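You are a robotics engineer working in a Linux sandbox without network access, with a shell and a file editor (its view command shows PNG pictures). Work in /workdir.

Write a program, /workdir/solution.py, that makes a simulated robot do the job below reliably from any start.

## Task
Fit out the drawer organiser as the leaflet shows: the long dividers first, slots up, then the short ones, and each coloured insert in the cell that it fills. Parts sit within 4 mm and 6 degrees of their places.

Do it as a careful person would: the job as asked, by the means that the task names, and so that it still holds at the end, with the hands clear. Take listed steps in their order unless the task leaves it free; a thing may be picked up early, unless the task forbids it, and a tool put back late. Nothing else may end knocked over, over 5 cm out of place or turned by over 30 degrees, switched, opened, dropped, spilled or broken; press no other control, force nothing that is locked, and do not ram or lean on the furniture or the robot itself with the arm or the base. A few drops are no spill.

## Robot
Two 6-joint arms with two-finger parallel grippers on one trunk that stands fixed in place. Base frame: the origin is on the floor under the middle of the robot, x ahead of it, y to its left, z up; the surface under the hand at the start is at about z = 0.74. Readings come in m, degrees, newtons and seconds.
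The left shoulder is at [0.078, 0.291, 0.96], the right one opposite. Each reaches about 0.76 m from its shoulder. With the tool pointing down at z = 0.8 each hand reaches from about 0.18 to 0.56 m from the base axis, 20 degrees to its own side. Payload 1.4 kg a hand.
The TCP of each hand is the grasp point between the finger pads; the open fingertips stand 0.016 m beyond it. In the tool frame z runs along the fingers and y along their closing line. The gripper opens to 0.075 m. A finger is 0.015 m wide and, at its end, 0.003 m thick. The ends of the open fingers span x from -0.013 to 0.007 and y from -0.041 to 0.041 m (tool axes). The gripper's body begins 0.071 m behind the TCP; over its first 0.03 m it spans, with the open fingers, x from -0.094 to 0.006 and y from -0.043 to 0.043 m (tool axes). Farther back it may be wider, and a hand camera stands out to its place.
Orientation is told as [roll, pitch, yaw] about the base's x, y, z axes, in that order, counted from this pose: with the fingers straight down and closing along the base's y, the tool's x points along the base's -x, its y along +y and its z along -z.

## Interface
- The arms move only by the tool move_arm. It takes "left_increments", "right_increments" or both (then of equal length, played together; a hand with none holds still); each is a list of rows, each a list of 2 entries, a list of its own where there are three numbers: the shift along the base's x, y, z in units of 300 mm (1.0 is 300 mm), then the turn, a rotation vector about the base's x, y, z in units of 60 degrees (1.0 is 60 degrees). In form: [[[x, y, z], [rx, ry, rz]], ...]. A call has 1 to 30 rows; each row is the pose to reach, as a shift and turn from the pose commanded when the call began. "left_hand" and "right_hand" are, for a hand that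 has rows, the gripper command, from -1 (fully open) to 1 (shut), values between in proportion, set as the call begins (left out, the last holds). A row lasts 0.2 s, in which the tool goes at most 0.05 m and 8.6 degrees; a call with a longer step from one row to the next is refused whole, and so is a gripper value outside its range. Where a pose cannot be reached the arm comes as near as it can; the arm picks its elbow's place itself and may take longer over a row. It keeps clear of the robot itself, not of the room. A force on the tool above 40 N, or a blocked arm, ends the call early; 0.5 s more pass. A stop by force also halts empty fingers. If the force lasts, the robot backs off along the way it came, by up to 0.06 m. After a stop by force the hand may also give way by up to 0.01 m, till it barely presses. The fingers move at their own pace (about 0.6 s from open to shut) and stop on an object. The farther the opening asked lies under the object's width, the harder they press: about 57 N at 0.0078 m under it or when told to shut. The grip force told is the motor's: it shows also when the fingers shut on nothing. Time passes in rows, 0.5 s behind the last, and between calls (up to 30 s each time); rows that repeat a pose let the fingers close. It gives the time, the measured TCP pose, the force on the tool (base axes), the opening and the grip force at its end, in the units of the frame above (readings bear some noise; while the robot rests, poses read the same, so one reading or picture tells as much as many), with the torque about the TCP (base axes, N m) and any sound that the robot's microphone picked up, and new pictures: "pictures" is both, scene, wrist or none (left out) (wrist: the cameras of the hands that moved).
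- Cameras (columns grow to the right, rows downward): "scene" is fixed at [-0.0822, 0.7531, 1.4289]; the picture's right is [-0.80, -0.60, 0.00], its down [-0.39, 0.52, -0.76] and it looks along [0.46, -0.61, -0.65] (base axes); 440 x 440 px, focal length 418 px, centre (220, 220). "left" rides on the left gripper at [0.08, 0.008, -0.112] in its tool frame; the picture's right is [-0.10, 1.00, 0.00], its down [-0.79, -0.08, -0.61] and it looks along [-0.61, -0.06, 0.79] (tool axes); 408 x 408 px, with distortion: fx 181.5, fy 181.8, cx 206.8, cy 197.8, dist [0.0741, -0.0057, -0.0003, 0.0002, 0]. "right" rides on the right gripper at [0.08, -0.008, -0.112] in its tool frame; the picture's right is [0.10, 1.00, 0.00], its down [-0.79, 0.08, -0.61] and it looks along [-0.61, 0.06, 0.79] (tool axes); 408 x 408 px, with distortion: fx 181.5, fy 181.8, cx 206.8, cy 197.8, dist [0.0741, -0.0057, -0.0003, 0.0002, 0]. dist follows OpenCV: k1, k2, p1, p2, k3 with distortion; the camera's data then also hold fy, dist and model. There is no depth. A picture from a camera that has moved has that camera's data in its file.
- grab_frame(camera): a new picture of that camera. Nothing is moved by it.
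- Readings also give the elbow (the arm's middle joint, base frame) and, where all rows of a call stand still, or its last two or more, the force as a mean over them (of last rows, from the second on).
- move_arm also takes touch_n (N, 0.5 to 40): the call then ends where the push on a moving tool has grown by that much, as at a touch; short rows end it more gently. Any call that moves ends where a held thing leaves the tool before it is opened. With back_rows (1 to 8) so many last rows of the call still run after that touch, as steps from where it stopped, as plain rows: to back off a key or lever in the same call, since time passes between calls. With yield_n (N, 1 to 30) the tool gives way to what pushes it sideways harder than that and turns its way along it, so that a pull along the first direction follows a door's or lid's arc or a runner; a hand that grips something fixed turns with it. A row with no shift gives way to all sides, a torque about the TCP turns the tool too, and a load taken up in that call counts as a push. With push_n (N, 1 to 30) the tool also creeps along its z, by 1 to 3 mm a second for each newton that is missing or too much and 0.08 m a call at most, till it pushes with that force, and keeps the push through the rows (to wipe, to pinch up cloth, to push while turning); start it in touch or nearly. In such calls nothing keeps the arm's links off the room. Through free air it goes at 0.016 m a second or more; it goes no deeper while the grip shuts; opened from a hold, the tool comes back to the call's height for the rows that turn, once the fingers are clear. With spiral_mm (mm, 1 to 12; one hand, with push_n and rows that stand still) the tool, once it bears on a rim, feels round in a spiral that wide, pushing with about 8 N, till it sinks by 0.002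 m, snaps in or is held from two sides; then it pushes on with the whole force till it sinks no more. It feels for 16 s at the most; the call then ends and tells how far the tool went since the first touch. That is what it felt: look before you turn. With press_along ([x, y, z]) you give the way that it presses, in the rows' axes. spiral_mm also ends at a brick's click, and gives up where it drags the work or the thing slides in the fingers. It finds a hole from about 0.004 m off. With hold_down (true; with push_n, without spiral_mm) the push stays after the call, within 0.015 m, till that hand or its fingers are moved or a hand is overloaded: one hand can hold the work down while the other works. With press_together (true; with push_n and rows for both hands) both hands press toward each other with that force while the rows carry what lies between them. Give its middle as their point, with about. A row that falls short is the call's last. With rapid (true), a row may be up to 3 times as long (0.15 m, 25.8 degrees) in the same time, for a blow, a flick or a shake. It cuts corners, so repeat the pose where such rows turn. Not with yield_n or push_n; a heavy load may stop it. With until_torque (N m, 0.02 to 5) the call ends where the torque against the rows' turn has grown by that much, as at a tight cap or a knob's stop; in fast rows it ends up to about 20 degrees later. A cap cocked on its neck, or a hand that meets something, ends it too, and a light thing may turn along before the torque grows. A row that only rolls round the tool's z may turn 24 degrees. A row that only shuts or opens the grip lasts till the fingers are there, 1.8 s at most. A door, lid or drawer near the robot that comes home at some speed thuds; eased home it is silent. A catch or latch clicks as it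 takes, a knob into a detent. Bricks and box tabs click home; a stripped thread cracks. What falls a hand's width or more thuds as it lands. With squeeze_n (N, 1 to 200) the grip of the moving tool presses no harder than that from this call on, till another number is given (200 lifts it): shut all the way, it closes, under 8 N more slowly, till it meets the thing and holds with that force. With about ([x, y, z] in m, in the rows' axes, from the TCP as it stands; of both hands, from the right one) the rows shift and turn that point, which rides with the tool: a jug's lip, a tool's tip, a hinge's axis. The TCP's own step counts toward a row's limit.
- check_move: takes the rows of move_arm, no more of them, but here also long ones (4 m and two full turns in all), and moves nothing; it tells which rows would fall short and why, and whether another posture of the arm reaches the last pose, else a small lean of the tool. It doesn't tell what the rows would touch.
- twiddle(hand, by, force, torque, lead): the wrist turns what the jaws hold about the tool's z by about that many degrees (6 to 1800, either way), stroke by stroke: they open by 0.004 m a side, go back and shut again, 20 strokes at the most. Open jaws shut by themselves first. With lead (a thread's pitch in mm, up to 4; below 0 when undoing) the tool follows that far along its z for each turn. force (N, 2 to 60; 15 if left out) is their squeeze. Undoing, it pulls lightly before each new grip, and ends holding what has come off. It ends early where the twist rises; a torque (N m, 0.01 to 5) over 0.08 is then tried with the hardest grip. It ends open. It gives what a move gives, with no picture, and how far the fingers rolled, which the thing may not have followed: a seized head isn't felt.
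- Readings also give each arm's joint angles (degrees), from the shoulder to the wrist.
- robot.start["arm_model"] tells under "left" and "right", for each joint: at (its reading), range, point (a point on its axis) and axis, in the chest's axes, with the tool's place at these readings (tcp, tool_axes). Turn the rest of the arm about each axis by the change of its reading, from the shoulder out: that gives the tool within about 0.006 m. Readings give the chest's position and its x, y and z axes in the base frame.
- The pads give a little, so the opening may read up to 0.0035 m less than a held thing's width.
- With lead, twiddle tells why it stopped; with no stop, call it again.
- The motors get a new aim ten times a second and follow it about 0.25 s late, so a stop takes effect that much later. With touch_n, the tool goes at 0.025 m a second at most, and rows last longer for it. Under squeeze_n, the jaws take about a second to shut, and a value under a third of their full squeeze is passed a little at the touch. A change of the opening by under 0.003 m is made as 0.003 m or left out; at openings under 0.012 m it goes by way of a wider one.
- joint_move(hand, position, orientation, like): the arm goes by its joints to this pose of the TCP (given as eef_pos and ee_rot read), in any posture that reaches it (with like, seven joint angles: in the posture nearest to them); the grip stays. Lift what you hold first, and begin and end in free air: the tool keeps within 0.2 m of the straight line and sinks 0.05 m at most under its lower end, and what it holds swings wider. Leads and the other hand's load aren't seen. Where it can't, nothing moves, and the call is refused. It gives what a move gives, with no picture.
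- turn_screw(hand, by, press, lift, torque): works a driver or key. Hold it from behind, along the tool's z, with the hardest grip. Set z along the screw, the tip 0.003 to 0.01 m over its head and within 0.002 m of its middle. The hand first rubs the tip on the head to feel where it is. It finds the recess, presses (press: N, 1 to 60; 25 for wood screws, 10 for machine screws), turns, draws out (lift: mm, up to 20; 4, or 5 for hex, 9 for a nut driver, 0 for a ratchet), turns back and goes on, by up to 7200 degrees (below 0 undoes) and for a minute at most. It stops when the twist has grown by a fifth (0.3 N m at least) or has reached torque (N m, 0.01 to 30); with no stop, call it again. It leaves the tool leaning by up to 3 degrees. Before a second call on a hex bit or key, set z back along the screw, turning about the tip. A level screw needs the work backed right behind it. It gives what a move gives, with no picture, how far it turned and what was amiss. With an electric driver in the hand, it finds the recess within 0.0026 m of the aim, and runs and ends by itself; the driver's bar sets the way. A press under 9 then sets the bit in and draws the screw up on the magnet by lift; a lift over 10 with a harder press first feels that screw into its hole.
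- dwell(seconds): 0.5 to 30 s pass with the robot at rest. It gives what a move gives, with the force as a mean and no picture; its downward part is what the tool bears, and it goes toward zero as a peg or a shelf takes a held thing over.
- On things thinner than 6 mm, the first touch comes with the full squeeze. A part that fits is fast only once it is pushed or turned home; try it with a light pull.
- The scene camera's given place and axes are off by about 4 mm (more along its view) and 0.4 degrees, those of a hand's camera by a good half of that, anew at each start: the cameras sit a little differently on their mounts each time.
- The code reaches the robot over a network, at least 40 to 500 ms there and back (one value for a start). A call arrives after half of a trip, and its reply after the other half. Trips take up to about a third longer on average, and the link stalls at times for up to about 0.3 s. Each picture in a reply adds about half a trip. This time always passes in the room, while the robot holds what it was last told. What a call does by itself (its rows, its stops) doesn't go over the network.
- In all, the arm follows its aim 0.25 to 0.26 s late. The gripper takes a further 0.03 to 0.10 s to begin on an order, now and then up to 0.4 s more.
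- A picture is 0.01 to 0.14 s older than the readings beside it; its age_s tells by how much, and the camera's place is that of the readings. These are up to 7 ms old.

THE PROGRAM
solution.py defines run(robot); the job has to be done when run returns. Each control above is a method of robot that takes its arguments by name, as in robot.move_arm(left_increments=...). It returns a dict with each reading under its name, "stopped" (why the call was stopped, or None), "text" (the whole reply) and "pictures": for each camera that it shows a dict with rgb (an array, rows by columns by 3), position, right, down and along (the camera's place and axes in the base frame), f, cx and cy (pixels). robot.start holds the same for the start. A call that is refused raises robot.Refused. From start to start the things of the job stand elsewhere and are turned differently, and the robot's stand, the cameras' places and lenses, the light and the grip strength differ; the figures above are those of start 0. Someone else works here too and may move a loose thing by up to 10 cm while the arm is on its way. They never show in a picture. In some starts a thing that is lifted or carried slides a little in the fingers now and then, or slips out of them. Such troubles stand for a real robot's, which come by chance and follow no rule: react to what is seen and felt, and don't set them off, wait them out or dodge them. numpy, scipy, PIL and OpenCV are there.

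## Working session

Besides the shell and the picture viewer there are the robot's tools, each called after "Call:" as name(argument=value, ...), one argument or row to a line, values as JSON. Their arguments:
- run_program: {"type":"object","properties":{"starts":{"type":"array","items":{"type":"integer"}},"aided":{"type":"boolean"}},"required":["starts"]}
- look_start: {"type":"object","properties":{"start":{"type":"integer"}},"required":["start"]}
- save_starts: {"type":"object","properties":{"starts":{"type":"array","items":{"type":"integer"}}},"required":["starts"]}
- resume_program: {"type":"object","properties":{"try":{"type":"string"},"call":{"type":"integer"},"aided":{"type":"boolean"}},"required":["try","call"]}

Start 0 reads:
time_s: 0.0
left_eef_pos: [0.2995, 0.1503, 0.972]
left_ee_rot: [-0.6, -0.6, 0.1]
left_ft_force: [0.1, 0.3, 0.8]
left_torque: [-0.02, 0.0, 0.01]
left_opening: 0.075
left_grasp_force: 0.0
left_joint angles: [27.7, 9.8, 0.0, 95.6, 73.8, 89.7, 27.8]
left_elbow: [0.1179, 0.27, 1.2199]
right_eef_pos: [0.2814, -0.4296, 0.9701]
right_ee_rot: [0.1, 0.6, -0.3]
right_ft_force: [0.4, 0.5, -0.3]
right_torque: [0.03, 0.02, 0.01]
right_opening: 0.075
right_grasp_force: 0.1
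right_joint angles: [-26.0, 5.5, 0.0, 101.1, 73.9, 90.2, -25.7]
right_elbow: [0.1011, -0.32, 1.223]
chest position: [-0.0, -0.0001, 0.9601]
chest axes: [[1.0, 0.0004, 0.0], [-0.0004, 1.0, 0.0], [0.0, 0.0, 1.0]]
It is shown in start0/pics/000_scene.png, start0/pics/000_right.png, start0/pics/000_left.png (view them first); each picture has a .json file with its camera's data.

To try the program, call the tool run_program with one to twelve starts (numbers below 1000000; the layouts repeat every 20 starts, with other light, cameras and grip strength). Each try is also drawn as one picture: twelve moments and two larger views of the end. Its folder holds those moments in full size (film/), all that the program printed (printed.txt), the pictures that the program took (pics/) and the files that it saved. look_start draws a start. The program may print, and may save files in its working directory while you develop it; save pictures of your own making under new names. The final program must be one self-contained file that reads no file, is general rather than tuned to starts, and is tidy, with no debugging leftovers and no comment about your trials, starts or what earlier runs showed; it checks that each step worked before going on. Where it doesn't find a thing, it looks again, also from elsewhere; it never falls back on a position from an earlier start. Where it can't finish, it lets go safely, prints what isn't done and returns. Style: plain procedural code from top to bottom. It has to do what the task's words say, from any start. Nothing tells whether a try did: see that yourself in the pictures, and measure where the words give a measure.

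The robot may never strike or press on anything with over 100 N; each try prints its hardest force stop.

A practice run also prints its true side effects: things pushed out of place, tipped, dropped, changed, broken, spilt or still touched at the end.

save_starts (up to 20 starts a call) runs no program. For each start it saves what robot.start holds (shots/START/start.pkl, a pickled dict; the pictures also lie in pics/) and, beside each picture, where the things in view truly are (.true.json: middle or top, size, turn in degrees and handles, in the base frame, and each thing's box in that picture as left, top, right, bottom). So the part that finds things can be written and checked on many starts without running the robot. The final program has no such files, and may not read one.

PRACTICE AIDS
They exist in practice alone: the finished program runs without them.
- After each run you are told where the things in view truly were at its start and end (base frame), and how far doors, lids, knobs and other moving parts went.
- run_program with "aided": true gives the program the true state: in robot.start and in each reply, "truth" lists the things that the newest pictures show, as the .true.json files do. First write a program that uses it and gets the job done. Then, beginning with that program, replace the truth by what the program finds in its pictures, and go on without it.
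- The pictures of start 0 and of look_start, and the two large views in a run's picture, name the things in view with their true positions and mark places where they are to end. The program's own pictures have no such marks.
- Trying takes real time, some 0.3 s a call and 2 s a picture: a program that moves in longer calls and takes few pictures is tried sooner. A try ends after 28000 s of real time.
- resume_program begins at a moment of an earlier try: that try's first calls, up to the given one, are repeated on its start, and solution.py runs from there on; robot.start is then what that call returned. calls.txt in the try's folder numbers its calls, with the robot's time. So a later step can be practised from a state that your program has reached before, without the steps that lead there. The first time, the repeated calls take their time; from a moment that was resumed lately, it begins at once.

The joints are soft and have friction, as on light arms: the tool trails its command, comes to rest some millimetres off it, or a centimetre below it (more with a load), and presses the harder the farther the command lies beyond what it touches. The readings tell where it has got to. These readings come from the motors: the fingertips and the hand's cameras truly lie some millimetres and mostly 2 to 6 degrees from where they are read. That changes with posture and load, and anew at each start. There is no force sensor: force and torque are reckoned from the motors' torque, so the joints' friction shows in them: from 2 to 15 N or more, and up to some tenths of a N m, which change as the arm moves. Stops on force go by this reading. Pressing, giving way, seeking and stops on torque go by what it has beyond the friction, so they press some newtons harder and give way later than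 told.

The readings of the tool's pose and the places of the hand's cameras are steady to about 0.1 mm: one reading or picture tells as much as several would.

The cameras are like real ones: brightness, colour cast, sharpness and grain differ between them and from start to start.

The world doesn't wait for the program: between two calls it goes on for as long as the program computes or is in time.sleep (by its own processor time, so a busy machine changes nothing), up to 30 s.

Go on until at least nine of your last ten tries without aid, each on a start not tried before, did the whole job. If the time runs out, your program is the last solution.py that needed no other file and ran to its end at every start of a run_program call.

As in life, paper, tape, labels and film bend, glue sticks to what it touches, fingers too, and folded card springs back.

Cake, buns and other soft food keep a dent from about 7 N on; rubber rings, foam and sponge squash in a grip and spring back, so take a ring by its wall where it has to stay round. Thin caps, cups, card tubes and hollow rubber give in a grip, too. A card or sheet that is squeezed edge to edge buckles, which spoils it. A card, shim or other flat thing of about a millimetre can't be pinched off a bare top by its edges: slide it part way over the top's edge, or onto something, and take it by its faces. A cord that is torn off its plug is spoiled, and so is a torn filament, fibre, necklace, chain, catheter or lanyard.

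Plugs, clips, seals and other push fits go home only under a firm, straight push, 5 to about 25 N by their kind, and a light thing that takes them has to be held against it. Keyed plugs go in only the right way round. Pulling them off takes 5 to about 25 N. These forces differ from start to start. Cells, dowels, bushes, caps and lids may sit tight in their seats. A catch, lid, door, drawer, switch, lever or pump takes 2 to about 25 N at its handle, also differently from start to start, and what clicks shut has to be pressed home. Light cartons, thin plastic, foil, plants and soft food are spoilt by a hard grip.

```bash
cd /workdir; ls -laR . | head -50; cat start0/pics/*.json; nproc; free -g; python3 --version
```

```text
.:
total 16
drwxr-xr-x  4 agent agent 4096 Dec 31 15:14 .
drwxr-xr-x 22 root  root  4096 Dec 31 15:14 ..
drwxr-xr-x  2 agent agent 4096 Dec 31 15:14 pics
drwxr-xr-x  3 agent agent 4096 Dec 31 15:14 start0

./pics:
total 8
drwxr-xr-x 2 agent agent 4096 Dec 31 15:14 .
drwxr-xr-x 4 agent agent 4096 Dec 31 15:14 ..

./start0:
total 12
drwxr-xr-x 3 agent agent 4096 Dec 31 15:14 .
drwxr-xr-x 4 agent agent 4096 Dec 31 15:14 ..
drwxr-xr-x 2 agent agent 4096 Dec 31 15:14 pics

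./start0/pics:
total 800
drwxr-xr-x 2 agent agent   4096 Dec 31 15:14 .
drwxr-xr-x 3 agent agent   4096 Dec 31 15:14 ..
-rw-r--r-- 1 agent agent    278 Jan  1  1970 000_left.json
-rw-r--r-- 1 agent agent 234662 Jan  1  1970 000_left.png
-rw-r--r-- 1 agent agent    277 Jan  1  1970 000_right.json
-rw-r--r-- 1 agent agent 253066 Jan  1  1970 000_right.png
-rw-r--r-- 1 agent agent    200 Jan  1  1970 000_scene.json
-rw-r--r-- 1 agent agent 305833 Jan  1  1970 000_scene.png
{"position": [0.219, 0.1584, 1.0827], "right": [0.0968, 0.9953, -0.0097], "down": [0.7803, -0.0698, 0.6215], "along": [0.6179, -0.0676, -0.7834], "f": 181.5, "cx": 206.8, "cy": 197.8, "fy": 181.8, "dist": [0.0741, -0.0057, -0.0003, 0.0002, 0], "model": "radial", "age_s": 0.043}{"position": [0.2032, -0.4372, 1.0835], "right": [-0.0931, 0.9957, 0.002], "down": [0.7934, 0.0729, 0.6043], "along": [0.6015, 0.0578, -0.7968], "f": 181.5, "cx": 206.8, "cy": 197.8, "fy": 181.8, "dist": [0.0741, -0.0057, -0.0003, 0.0002, 0], "model": "radial", "age_s": 0.045}{"position": [-0.0822, 0.7531, 1.4289], "right": [-0.8013, -0.5983, 0.0], "down": [-0.3871, 0.5185, -0.7624], "along": [0.4561, -0.6109, -0.6471], "f": 418.3, "cx": 220.0, "cy": 220.0, "age_s": 0.101}2
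               total        used        free      shared  buff/cache   available
Mem:               3           0           3           0           0           3
Swap:              0           0           0
Python 3.13.15
```

View /workdir/start0/pics/000_scene.png

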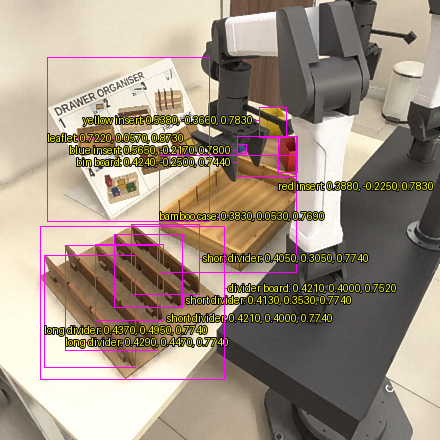

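View /workdir/start0/pics/000_right.png

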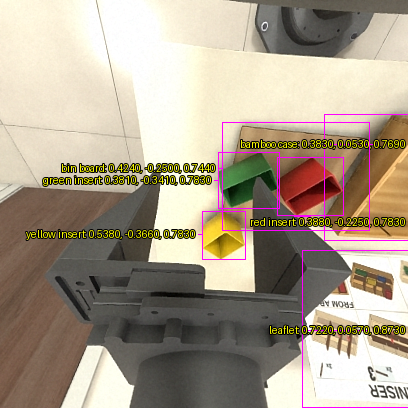

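View /workdir/start0/pics/000_left.png

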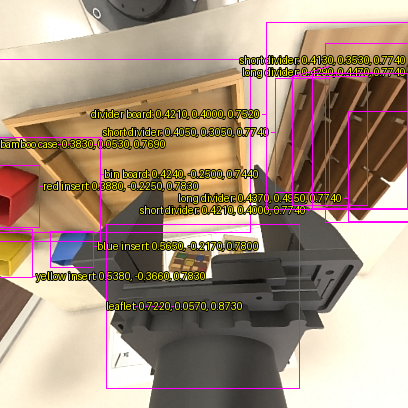

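Call:
save_starts(
  starts=[0,1,2,3,4,5,6,7,8,9,10,11,12,13,14,15,16,17,18,19],
)

```text
shots/0: start.pkl, pics/000_scene.true.json, pics/000_right.true.json, pics/000_left.true.json
shots/1: start.pkl, pics/000_scene.true.json, pics/000_right.true.json, pics/000_left.true.json
shots/2: start.pkl, pics/000_scene.true.json, pics/000_right.true.json, pics/000_left.true.json
shots/3: start.pkl, pics/000_scene.true.json, pics/000_right.true.json, pics/000_left.true.json
shots/4: start.pkl, pics/000_scene.true.json, pics/000_right.true.json, pics/000_left.true.json
shots/5: start.pkl, pics/000_scene.true.json, pics/000_right.true.json, pics/000_left.true.json
shots/6: start.pkl, pics/000_scene.true.json, pics/000_right.true.json, pics/000_left.true.json
shots/7: start.pkl, pics/000_scene.true.json, pics/000_right.true.json, pics/000_left.true.json
shots/8: start.pkl, pics/000_scene.true.json, pics/000_right.true.json, pics/000_left.true.json
shots/9: start.pkl, pics/000_scene.true.json, pics/000_right.true.json, pics/000_left.true.json
shots/10: start.pkl, pics/000_scene.true.json, pics/000_right.true.json, pics/000_left.true.json
shots/11: start.pkl, pics/000_scene.true.json, pics/000_right.true.json, pics/000_left.true.json
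shots/12: start.pkl, pics/000_scene.true.json, pics/000_right.true.json, pics/000_left.true.json
shots/13: start.pkl, pics/000_scene.true.json, pics/000_right.true.json, pics/000_left.true.json
shots/14: start.pkl, pics/000_scene.true.json, pics/000_right.true.json, pics/000_left.true.json
shots/15: start.pkl, pics/000_scene.true.json, pics/000_right.true.json, pics/000_left.true.json
shots/16: start.pkl, pics/000_scene.true.json, pics/000_right.true.json, pics/000_left.true.json
shots/17: start.pkl, pics/000_scene.true.json, pics/000_right.true.json, pics/000_left.true.json
shots/18: start.pkl, pics/000_scene.true.json, pics/000_right.true.json, pics/000_left.true.json
shots/19: start.pkl, pics/000_scene.true.json, pics/000_right.true.json, pics/000_left.true.json
```

Call:
look_start(
  start=1,
)

```text
time_s: 0.0
left_eef_pos: [0.2994, 0.3966, 0.9683]
left_ee_rot: [0.8, 1.0, 0.3]
left_ft_force: [0.5, -0.5, 0.3]
left_torque: [0.0, 0.01, -0.01]
left_opening: 0.0749
left_grasp_force: 0.0
left_joint angles: [-18.3, 6.7, 0.0, 100.4, 73.7, 91.1, -18.0]
left_elbow: [0.108, 0.316, 1.2219]
right_eef_pos: [0.2042, -0.5157, 0.9701]
right_ee_rot: [0.0, -0.3, -0.2]
right_ft_force: [0.6, 0.1, 0.2]
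right_torque: [0.01, -0.01, 0.01]
right_opening: 0.0749
right_grasp_force: 0.1
right_joint angles: [-49.1, 2.9, 0.0, 103.8, 73.0, 89.8, -48.9]
right_elbow: [0.082, -0.3251, 1.2241]
chest position: [0.0002, 0.0, 0.96]
chest axes: [[1.0, 0.0, 0.0], [0.0, 1.0, 0.0], [0.0, 0.0, 1.0]]
pictures: runs/002_start1/pics/000_scene.png, runs/002_start1/pics/000_right.png, runs/002_start1/pics/000_left.png
```

```bash
cd /workdir; ls -R shots/0 runs; cat shots/0/pics/000_scene.true.json; echo; python3 -c "
import pickle
d=pickle.load(open('shots/0/start.pkl','rb'))
for k,v in d.items():
    if k=='pictures':
        for c,p in v.items(): print(c,{a:(b if a!='rgb' else b.shape) for a,b in p.items()})
    else: print(k,v)
"; pip list 2>/dev/null
```

```text
runs:
002_start1

runs/002_start1:
pics

runs/002_start1/pics:
000_left.json
000_left.png
000_right.json
000_right.png
000_scene.json
000_scene.png

shots/0:
pics
start.pkl

shots/0/pics:
000_left.json
000_left.png
000_left.true.json
000_right.json
000_right.png
000_right.true.json
000_scene.json
000_scene.png
000_scene.true.json
{"time_s": 0.0, "things": [{"name": "bamboo case", "centre": [0.383, 0.053, 0.769], "size": [0.33, 0.24, 0.058], "yaw": -89.0, "tilt": 0, "foot_top_z": [0.74, 0.798], "box": [159, 155, 296, 272]}, {"name": "long divider", "centre": [0.437, 0.495, 0.774], "size": [0.316, 0.006, 0.05], "yaw": -9.0, "tilt": 0, "foot_top_z": [0.749, 0.799], "box": [44, 255, 135, 367]}, {"name": "long divider", "centre": [0.429, 0.447, 0.774], "size": [0.316, 0.006, 0.05], "yaw": 171.0, "tilt": 0, "foot_top_z": [0.749, 0.799], "box": [65, 245, 157, 350]}, {"name": "short divider", "centre": [0.421, 0.4, 0.774], "size": [0.226, 0.006, 0.05], "yaw": -9.0, "tilt": 0, "foot_top_z": [0.749, 0.799], "box": [95, 244, 163, 320]}, {"name":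 "short divider", "centre": [0.413, 0.353, 0.774], "size": [0.226, 0.006, 0.05], "yaw": -9.0, "tilt": 0, "foot_top_z": [0.749, 0.799], "box": [114, 234, 182, 307]}, {"name": "short divider", "centre": [0.405, 0.305, 0.774], "size": [0.226, 0.006, 0.05], "yaw": 171.0, "tilt": 0, "foot_top_z": [0.749, 0.799], "box": [131, 224, 199, 294]}, {"name": "red insert", "centre": [0.388, -0.225, 0.783], "size": [0.049, 0.085, 0.068], "yaw": -133.0, "tilt": 0, "foot_top_z": [0.749, 0.817], "box": [278, 136, 297, 172]}, {"name": "yellow insert", "centre": [0.538, -0.366, 0.783], "size": [0.076, 0.066, 0.068], "yaw": 140.0, "tilt": 0, "foot_top_z": [0.749, 0.817], "box": [259, 107, 286, 137]}, {"name": "green insert", "centre": [0.381, -0.341, 0.783], "size": [0.093, 0.048, 0.068], "yaw": 123.0, "tilt": 0, "foot_top_z": [0.749, 0.817]}, {"name": "blue insert", "centre": [0.565, -0.217, 0.78], "size": [0.062, 0.048, 0.068], "yaw": 82.0, "tilt": 16, "foot_top_z": [0.74, 0.82], "box": [237, 144, 246, 153]}, {"name": "bin board", "centre": [0.424, -0.25, 0.744], "size": [0.23, 0.25, 0.009], "yaw": -92.0, "tilt": 0, "foot_top_z": [0.74, 0.749], "box": [237, 136, 296, 176]}, {"name": "divider board", "centre": [0.421, 0.4, 0.752], "size": [0.24, 0.33, 0.025], "yaw": -99.0, "tilt": 0, "foot_top_z": [0.74, 0.765], "box": [40, 226, 224, 379]}, {"name": "leaflet", "centre": [0.722, 0.057, 0.873], "size": [0.42, 0.193, 0.265], "yaw": -90.0, "tilt": 0, "foot_top_z": [0.74, 1.005], "box": [47, 57, 209, 221]}]}
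stopped None
text time_s: 0.0
left_eef_pos: [0.2995, 0.1503, 0.972]
left_ee_rot: [-0.6, -0.6, 0.1]
left_ft_force: [0.1, 0.3, 0.8]
left_torque: [-0.02, 0.0, 0.01]
left_opening: 0.075
left_grasp_force: 0.0
left_joint angles: [27.7, 9.8, 0.0, 95.6, 73.8, 89.7, 27.8]
left_elbow: [0.1179, 0.27, 1.2199]
right_eef_pos: [0.2814, -0.4296, 0.9701]
right_ee_rot: [0.1, 0.6, -0.3]
right_ft_force: [0.4, 0.5, -0.3]
right_torque: [0.03, 0.02, 0.01]
right_opening: 0.075
right_grasp_force: 0.1
right_joint angles: [-26.0, 5.5, 0.0, 101.1, 73.9, 90.2, -25.7]
right_elbow: [0.1011, -0.32, 1.223]
chest position: [-0.0, -0.0001, 0.9601]
chest axes: [[1.0, 0.0004, 0.0], [-0.0004, 1.0, 0.0], [0.0, 0.0, 1.0]]
time_s 0.0
left_eef_pos [0.2995, 0.1503, 0.972]
left_ee_rot [-0.6, -0.6, 0.1]
left_ft_force [0.1, 0.3, 0.8]
left_torque [-0.02, 0.0, 0.01]
left_opening 0.075
left_grasp_force 0.0
left_joint angles [27.7, 9.8, 0.0, 95.6, 73.8, 89.7, 27.8]
left_elbow [0.1179, 0.27, 1.2199]
right_eef_pos [0.2814, -0.4296, 0.9701]
right_ee_rot [0.1, 0.6, -0.3]
right_ft_force [0.4, 0.5, -0.3]
right_torque [0.03, 0.02, 0.01]
right_opening 0.075
right_grasp_force 0.1
right_joint angles [-26.0, 5.5, 0.0, 101.1, 73.9, 90.2, -25.7]
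right_elbow [0.1011, -0.32, 1.223]
chest position [-0.0, -0.0001, 0.9601]
chest axes [[1.0, 0.0004, 0.0], [-0.0004, 1.0, 0.0], [0.0, 0.0, 1.0]]
scene {'position': array([-0.0822,  0.7531,  1.4289]), 'right': array([-0.8013, -0.5983,  0.    ]), 'down': array([-0.3871,  0.5185, -0.7624]), 'along': array([ 0.4561, -0.6109, -0.6471]), 'f': 418.3, 'cx': 220.0, 'cy': 220.0, 'age_s': 0.101, 'rgb': (440, 440, 3)}
right {'position': array([ 0.2032, -0.4372,  1.0835]), 'right': array([-0.0931,  0.9957,  0.002 ]), 'down': array([0.7934, 0.0729, 0.6043]), 'along': array([ 0.6015,  0.0578, -0.7968]), 'f': 181.5, 'cx': 206.8, 'cy': 197.8, 'fy': 181.8, 'dist': array([ 0.0741, -0.0057, -0.0003,  0.0002,  0.    ]), 'model': 'radial', 'age_s': 0.045, 'rgb': (408, 408, 3)}
left {'position': array([0.219 , 0.1584, 1.0827]), 'right': array([ 0.0968,  0.9953, -0.0097]), 'down': array([ 0.7803, -0.0698,  0.6215]), 'along': array([ 0.6179, -0.0676, -0.7834]), 'f': 181.5, 'cx': 206.8, 'cy': 197.8, 'fy': 181.8, 'dist': array([ 0.0741, -0.0057, -0.0003,  0.0002,  0.    ]), 'model': 'radial', 'age_s': 0.043, 'rgb': (408, 408, 3)}
arm_model {'left': {'at': [27.73, 9.85, 0.0, 95.55, 73.77, 89.74, 27.76], 'range': [[-148.0, 173.0], [-88.0, 118.0], [0.0, 0.0], [2.0, 175.0], [-88.0, 88.0], [2.0, 178.0], [-118.0, 118.0]], 'point': [[0.06, 0.3, -0.0409], [0.0777, 0.2907, 0.0], [0.0777, 0.2907, 0.0], [0.1177, 0.2697, 0.2601], [0.3408, 0.1523, 0.2529], [0.3768, 0.1335, 0.1795], [0.3422, 0.1515, 0.1436]], 'axis': [[0.0, 0.0, -1.0], [0.4653, 0.8852, 0.0], [0.0, 0.0, 0.0], [0.4653, 0.8852, 0.0], [0.4653, 0.8852, 0.0], [0.8851, -0.4653, 0.0144], [-0.0106, 0.0108, 0.9999]], 'slides': [False, False, False, False, False, False, False], 'tcp': [0.2996, 0.1501, 0.0122], 'tool_axes': [[-0.9999, -0.0005, -0.0106], [-0.0004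, 0.9999, -0.0108], [0.0106, -0.0108, -0.9999]]}, 'right': {'at': [-25.99, 5.54, 0.0, 101.12, 73.89, 90.19, -25.7], 'range': [[-148.0, 173.0], [-88.0, 118.0], [0.0, 0.0], [2.0, 175.0], [-88.0, 88.0], [2.0, 178.0], [-118.0, 118.0]], 'point': [[0.06, -0.3, -0.0409], [0.078, -0.3087, 0.0], [0.078, -0.3087, 0.0], [0.1009, -0.3199, 0.2628], [0.3274, -0.4303, 0.25], [0.3622, -0.4473, 0.1756], [0.3263, -0.43, 0.1407]], 'axis': [[0.0, 0.0, 1.0], [0.4382, 0.8989, 0.0], [0.0, 0.0, 0.0], [0.4382, 0.8989, 0.0], [0.4382, 0.8989, 0.0], [-0.8989, 0.4381, 0.0097], [-0.0101, 0.0013, -0.9999]], 'slides': [False, False, False, False, False, False, False], 'tcp': [0.281, -0.4296, 0.0101], 'tool_axes': [[-0.9999, 0.0049, 0.0101], [0.0049, 1.0, 0.0012], [-0.0101, 0.0013, -0.9999]]}}
```

View /workdir/runs/002_start1/pics/000_scene.png

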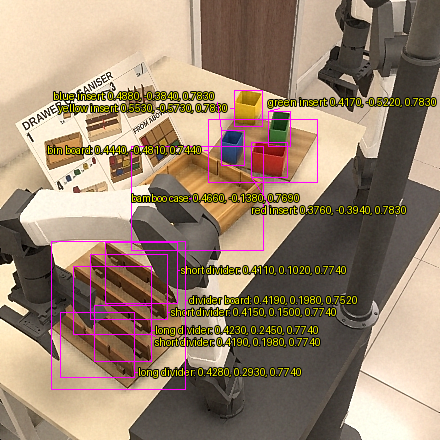

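```bash
cd /workdir; python3 -c "
import json,pickle
for s in range(20):
    th={}
    d=pickle.load(open(f'shots/{s}/start.pkl','rb'))
    print('START',s, d['left_eef_pos'], d['right_eef_pos'], d['pictures']['scene']['position'], d['pictures']['scene']['along'],d['pictures']['scene']['f'], d['pictures']['left']['f'],d['pictures']['right']['f'])
    for c in ['scene','left','right']:
        for t in json.load(open(f'shots/{s}/pics/000_{c}.true.json'))['things']:
            th[(t['name'],tuple(t['centre']))]=t
    for t in th.values(): print('   ',t['name'],t['centre'],t['size'],t['yaw'],t['tilt'] or '',[ (k,v) for k,v in t.items() if k not in ('name','centre','size','yaw','tilt','box','foot_top_z')] or '')
" > all_truth.txt; head -150 all_truth.txt
mkdir -p v; python3 -c "
import cv2,numpy as np
for k in range(2):
  ims=[cv2.imread(f'shots/{s}/pics/000_scene.png') for s in range(20)]
  rows=[np.hstack(ims[k*10+i*4:k*10+i*4+4]+[np.zeros_like(ims[0])]*0) for i in range(2)]
for k,r in enumerate([range(0,12),range(12,20)]):
  l=[ims[i] for i in r]
  cv2.imwrite(f'v/scenes{k}.png',np.vstack([np.hstack(l[i:i+4]) for i in range(0,len(l),4)]))
"
```

```text
START 0 [0.2995, 0.1503, 0.972] [0.2814, -0.4296, 0.9701] [-0.0822  0.7531  1.4289] [ 0.4561 -0.6109 -0.6471] 418.3 181.5 181.5
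    bamboo case [0.383, 0.053, 0.769] [0.33, 0.24, 0.058] -89.0  
    long divider [0.437, 0.495, 0.774] [0.316, 0.006, 0.05] -9.0  
    long divider [0.429, 0.447, 0.774] [0.316, 0.006, 0.05] 171.0  
    short divider [0.421, 0.4, 0.774] [0.226, 0.006, 0.05] -9.0  
    short divider [0.413, 0.353, 0.774] [0.226, 0.006, 0.05] -9.0  
    short divider [0.405, 0.305, 0.774] [0.226, 0.006, 0.05] 171.0  
    red insert [0.388, -0.225, 0.783] [0.049, 0.085, 0.068] -133.0  
    yellow insert [0.538, -0.366, 0.783] [0.076, 0.066, 0.068] 140.0  
    green insert [0.381, -0.341, 0.783] [0.093, 0.048, 0.068] 123.0  
    blue insert [0.565, -0.217, 0.78] [0.062, 0.048, 0.068] 82.0 16 
    bin board [0.424, -0.25, 0.744] [0.23, 0.25, 0.009] -92.0  
    divider board [0.421, 0.4, 0.752] [0.24, 0.33, 0.025] -99.0  
    leaflet [0.722, 0.057, 0.873] [0.42, 0.193, 0.265] -90.0  
START 1 [0.2994, 0.3966, 0.9683] [0.2042, -0.5157, 0.9701] [-0.2274  0.7484  1.8097] [ 0.4028 -0.5932 -0.6971] 604.4 181.5 181.5
    bamboo case [0.466, -0.138, 0.769] [0.33, 0.24, 0.058] -94.0  
    long divider [0.428, 0.293, 0.774] [0.316, 0.006, 0.05] -5.0  
    long divider [0.423, 0.245, 0.774] [0.316, 0.006, 0.05] 175.0  
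    short divider [0.419, 0.198, 0.774] [0.226, 0.006, 0.05] -5.0  
    short divider [0.415, 0.15, 0.774] [0.226, 0.006, 0.05] -5.0  
    short divider [0.411, 0.102, 0.774] [0.226, 0.006, 0.05] 175.0  
    red insert [0.376, -0.394, 0.783] [0.049, 0.085, 0.068] 109.0  
    yellow insert [0.553, -0.573, 0.783] [0.076, 0.066, 0.068] 104.0  
    green insert [0.417, -0.522, 0.783] [0.093, 0.048, 0.068] -68.0  
    blue insert [0.488, -0.384, 0.783] [0.062, 0.048, 0.068] -75.0  
    divider board [0.419, 0.198, 0.752] [0.24, 0.33, 0.025] -95.0  
    bin board [0.444, -0.481, 0.744] [0.23, 0.25, 0.009] -81.0  
START 2 [0.2956, 0.4059, 0.9693] [0.2149, -0.5129, 1.0317] [ 0.0593 -0.8675  1.9533] [ 0.3255  0.5095 -0.7965] 547.1 181.5 181.5
    bamboo case [0.572, -0.169, 0.769] [0.33, 0.24, 0.058] 0.0  
    long divider [0.536, 0.314, 0.774] [0.316, 0.006, 0.05] 3.0  
    long divider [0.539, 0.267, 0.774] [0.316, 0.006, 0.05] -177.0  
    short divider [0.541, 0.219, 0.774] [0.226, 0.006, 0.05] 3.0  
    short divider [0.544, 0.171, 0.774] [0.226, 0.006, 0.05] 3.0  
    short divider [0.546, 0.123, 0.774] [0.226, 0.006, 0.05] -177.0  
    red insert [0.545, -0.407, 0.783] [0.049, 0.085, 0.068] 73.0  
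    yellow insert [0.687, -0.519, 0.783] [0.076, 0.066, 0.068] 128.0  
    green insert [0.451, -0.551, 0.783] [0.093, 0.048, 0.068] -21.0  
    blue insert [0.675, -0.422, 0.783] [0.062, 0.048, 0.068] 12.0  
    divider board [0.541, 0.219, 0.752] [0.24, 0.33, 0.025] -87.0  
START 3 [0.2577, 0.0967, 1.0117] [0.2473, -0.4839, 0.9697] [-0.9362 -2.0845  2.3414] [ 0.4639  0.716  -0.5216] 604.4 181.5 181.5
    bamboo case [0.414, -0.024, 0.769] [0.33, 0.24, 0.058] -92.0  
    long divider [0.399, 0.408, 0.774] [0.316, 0.006, 0.05] 7.0  
    long divider [0.405, 0.361, 0.774] [0.316, 0.006, 0.05] -173.0  
    short divider [0.41, 0.313, 0.774] [0.226, 0.006, 0.05] 7.0  
    short divider [0.416, 0.265, 0.774] [0.226, 0.006, 0.05] 7.0  
    short divider [0.421, 0.218, 0.774] [0.226, 0.006, 0.05] -173.0  
    red insert [0.407, -0.355, 0.783] [0.049, 0.085, 0.068] -172.0  
    yellow insert [0.538, -0.363, 0.783] [0.076, 0.066, 0.068] 46.0  
    green insert [0.288, -0.454, 0.778] [0.093, 0.048, 0.068] -56.0 12 
    blue insert [0.512, -0.259, 0.783] [0.062, 0.048, 0.068] -17.0  
    bin board [0.444, -0.374, 0.744] [0.23, 0.25, 0.009] -80.0  
    divider board [0.41, 0.313, 0.752] [0.24, 0.33, 0.025] -83.0  
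START 4 [0.2798, 0.1818, 1.0067] [0.252, -0.1019, 1.0223] [0.0897 0.7528 1.4905] [ 0.3252 -0.5943 -0.7355] 500.6 181.5 181.5
    bamboo case [0.402, 0.073, 0.769] [0.33, 0.24, 0.058] -5.0  
    long divider [0.401, 0.493, 0.774] [0.316, 0.006, 0.05] 0.0  
    long divider [0.402, 0.445, 0.774] [0.316, 0.006, 0.05] -180.0  
    short divider [0.402, 0.397, 0.774] [0.226, 0.006, 0.05] 0.0  
    short divider [0.402, 0.349, 0.774] [0.226, 0.006, 0.05] 0.0  
    short divider [0.402, 0.301, 0.774] [0.226, 0.006, 0.05] -180.0  
    red insert [0.42, -0.359, 0.783] [0.049, 0.085, 0.068] 2.0  
    yellow insert [0.506, -0.316, 0.783] [0.076, 0.066, 0.068] 111.0  
    green insert [0.342, -0.371, 0.783] [0.093, 0.048, 0.068] 104.0  
    blue insert [0.472, -0.157, 0.783] [0.062, 0.048, 0.068] 159.0  
    bin board [0.402, -0.267, 0.744] [0.23, 0.25, 0.009] -83.0  
    divider board [0.402, 0.397, 0.752] [0.24, 0.33, 0.025] -90.0  
START 5 [0.2685, 0.449, 0.9698] [0.2547, -0.4736, 1.0057] [0.2305 0.5423 1.697 ] [ 0.1718 -0.4727 -0.8643] 409.1 181.5 181.5
    bamboo case [0.428, -0.035, 0.769] [0.33, 0.24, 0.058] 85.0  
    long divider [0.412, 0.406, 0.774] [0.316, 0.006, 0.05] 7.0  
    long divider [0.417, 0.358, 0.774] [0.316, 0.006, 0.05] -173.0  
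    short divider [0.423, 0.31, 0.774] [0.226, 0.006, 0.05] 7.0  
    short divider [0.428, 0.263, 0.774] [0.226, 0.006, 0.05] 7.0  
    short divider [0.434, 0.215, 0.774] [0.226, 0.006, 0.05] -173.0  
    red insert [0.475, -0.287, 0.783] [0.049, 0.085, 0.068] 143.0  
    yellow insert [0.557, -0.427, 0.782] [0.076, 0.066, 0.068] 135.0 9 
    green insert [0.29, -0.399, 0.782] [0.093, 0.048, 0.068] 13.0 10 
    blue insert [0.453, -0.485, 0.781] [0.062, 0.048, 0.068] 78.0 13 
    divider board [0.423, 0.31, 0.752] [0.24, 0.33, 0.025] -83.0  
    bin board [0.425, -0.354, 0.744] [0.23, 0.25, 0.009] -93.0  
START 6 [0.2547, 0.4726, 0.9703] [0.2713, -0.4531, 0.9708] [0.139  0.8623 1.8865] [ 0.2538 -0.5952 -0.7625] 604.4 181.5 181.5
    bamboo case [0.52, 0.041, 0.769] [0.33, 0.24, 0.058] -174.0  
    long divider [0.512, 0.431, 0.774] [0.316, 0.006, 0.05] 5.0  
    long divider [0.516, 0.383, 0.774] [0.316, 0.006, 0.05] -175.0  
    short divider [0.521, 0.335, 0.774] [0.226, 0.006, 0.05] 5.0  
    short divider [0.526, 0.287, 0.774] [0.226, 0.006, 0.05] 5.0  
    short divider [0.53, 0.24, 0.774] [0.226, 0.006, 0.05] -175.0  
    red insert [0.484, -0.229, 0.783] [0.049, 0.085, 0.068] -95.0  
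    yellow insert [0.62, -0.363, 0.783] [0.076, 0.066, 0.068] -24.0  
    green insert [0.485, -0.374, 0.783] [0.093, 0.048, 0.068] -98.0  
    blue insert [0.584, -0.219, 0.783] [0.062, 0.048, 0.068] 125.0  
    divider board [0.521, 0.335, 0.752] [0.24, 0.33, 0.025] -85.0  
    bin board [0.556, -0.294, 0.744] [0.23, 0.25, 0.009] -76.0  
START 7 [0.271, 0.4498, 0.9917] [0.2976, -0.1512, 0.972] [-0.7666 -1.2106  2.3096] [ 0.5303  0.543  -0.6511] 604.4 181.5 181.5
    bamboo case [0.461, -0.054, 0.769] [0.33, 0.24, 0.058] -172.0  
    long divider [0.485, 0.386, 0.774] [0.316, 0.006, 0.05] -4.0  
    long divider [0.481, 0.338, 0.774] [0.316, 0.006, 0.05] 176.0  
    short divider [0.478, 0.29, 0.774] [0.226, 0.006, 0.05] -4.0  
    short divider [0.474, 0.242, 0.774] [0.226, 0.006, 0.05] -4.0  
    short divider [0.471, 0.195, 0.774] [0.226, 0.006, 0.05] 176.0  
    red insert [0.454, -0.261, 0.783] [0.049, 0.085, 0.068] -166.0  
    yellow insert [0.57, -0.309, 0.783] [0.076, 0.066, 0.068] 25.0  
    green insert [0.333, -0.36, 0.782] [0.093, 0.048, 0.068] 43.0 10 
    blue insert [0.428, -0.424, 0.783] [0.062, 0.048, 0.068] -152.0  
    bin board [0.473, -0.361, 0.744] [0.23, 0.25, 0.009] -104.0  
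    divider board [0.478, 0.29, 0.752] [0.24, 0.33, 0.025] -94.0  
START 8 [0.2906, 0.4171, 0.9681] [0.3365, -0.2062, 0.9713] [-0.4172  0.9062  2.0736] [ 0.4792 -0.5232 -0.7048] 604.4 181.5 181.5
    bamboo case [0.524, -0.088, 0.769] [0.33, 0.24, 0.058] -94.0  
    long divider [0.441, 0.322, 0.774] [0.316, 0.006, 0.05] 2.0  
    long divider [0.442, 0.274, 0.774] [0.316, 0.006, 0.05] -178.0  
    short divider [0.444, 0.226, 0.774] [0.226, 0.006, 0.05] 2.0  
    short divider [0.445, 0.178, 0.774] [0.226, 0.006, 0.05] 2.0  
    short divider [0.446, 0.13, 0.774] [0.226, 0.006, 0.05] -178.0  
    red insert [0.393, -0.373, 0.783] [0.049, 0.085, 0.068] -85.0  
    yellow insert [0.498, -0.499, 0.783] [0.076, 0.066, 0.068] -180.0  
    green insert [0.343, -0.483, 0.783] [0.093, 0.048, 0.068] -106.0  
    blue insert [0.476, -0.317, 0.783] [0.062, 0.048, 0.068] 5.0  
    divider board [0.444, 0.226, 0.752] [0.24, 0.33, 0.025] -88.0  
    bin board [0.458, -0.428, 0.744] [0.23, 0.25, 0.009] -85.0  
START 9 [0.3088, 0.1344, 1.0074] [0.2933, -0.1544, 1.0206] [ 0.1142 -0.6839  1.4978] [ 0.3056  0.598  -0.741 ] 504.5 181.5 181.5
    bamboo case [0.395, 0.009, 0.769] [0.33, 0.24, 0.058] 11.0  
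    long divider [0.438, 0.432, 0.774] [0.316, 0.006, 0.05] -17.0  
    long divider [0.424, 0.386, 0.774] [0.316, 0.006, 0.05] 163.0  
    short divider [0.41, 0.34, 0.774] [0.226, 0.006, 0.05] -17.0  
    short divider [0.396, 0.294, 0.774] [0.226, 0.006, 0.05] -17.0  
    short divider [0.382, 0.248, 0.774] [0.226, 0.006, 0.05] 163.0  
    red insert [0.432, -0.238, 0.783] [0.049, 0.085, 0.068] -104.0  
    yellow insert [0.462, -0.379, 0.783] [0.076, 0.066, 0.068] 96.0  
    green insert [0.298, -0.406, 0.781] [0.093, 0.048, 0.068] 173.0 10 
    blue insert [0.353, -0.326, 0.783] [0.062, 0.048, 0.068] 178.0  
    divider board [0.41, 0.34, 0.752] [0.24, 0.33, 0.025] -107.0  
    bin board [0.444, -0.342, 0.744] [0.23, 0.25, 0.009] -97.0  
START 10 [0.295, 0.4104, 0.9684] [0.2128, -0.5025, 1.0333] [0.0731 0.3428 1.7253] [ 0.3568 -0.4161 -0.8364] 395.1 181.5 181.5
    bamboo case [0.556, -0.174, 0.769] [0.33, 0.24, 0.058] -4.0  
    long divider [0.567, 0.313, 0.774] [0.316, 0.006, 0.05] -8.0  
    long divider [0.561, 0.265, 0.774] [0.316, 0.006, 0.05] 172.0  
    short divider [0.554, 0.218, 0.774] [0.226, 0.006, 0.05] -8.0  
    short divider [0.548, 0.17, 0.774] [0.226, 0.006, 0.05] -8.0  
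    short divider [0.542, 0.122, 0.774] [0.226, 0.006, 0.05] 172.0  
    red insert [0.534, -0.368, 0.783] [0.049, 0.085, 0.068] -98.0  
    yellow insert [0.671, -0.522, 0.783] [0.076, 0.066, 0.068] 144.0  
    green insert [0.557, -0.542, 0.783] [0.093, 0.048, 0.068] -49.0  
    blue insert [0.672, -0.379, 0.783] [0.062, 0.048, 0.068] -25.0  
    divider board [0.554, 0.218, 0.752] [0.24, 0.33, 0.025] -98.0  
START 11 [0.2934, 0.4113, 0.9659] [0.2995, -0.2558, 0.9994] [-0.5472 -1.004   2.1365] [ 0.5215  0.4809 -0.7048] 604.4 181.5 181.5
    bamboo case [0.404, -0.096, 0.769] [0.33, 0.24, 0.058] -178.0  
    long divider [0.436, 0.331, 0.774] [0.316, 0.006, 0.05] -2.0  
    long divider [0.434, 0.283, 0.774] [0.316, 0.006, 0.05] 178.0  
    short divider [0.433, 0.235, 0.774] [0.226, 0.006, 0.05] -2.0  
    short divider [0.432, 0.187, 0.774] [0.226, 0.006, 0.05] -2.0  
    short divider [0.43, 0.139, 0.774] [0.226, 0.006, 0.05] 178.0  
    red insert [0.304, -0.326, 0.783] [0.049, 0.085, 0.068] -140.0  
```

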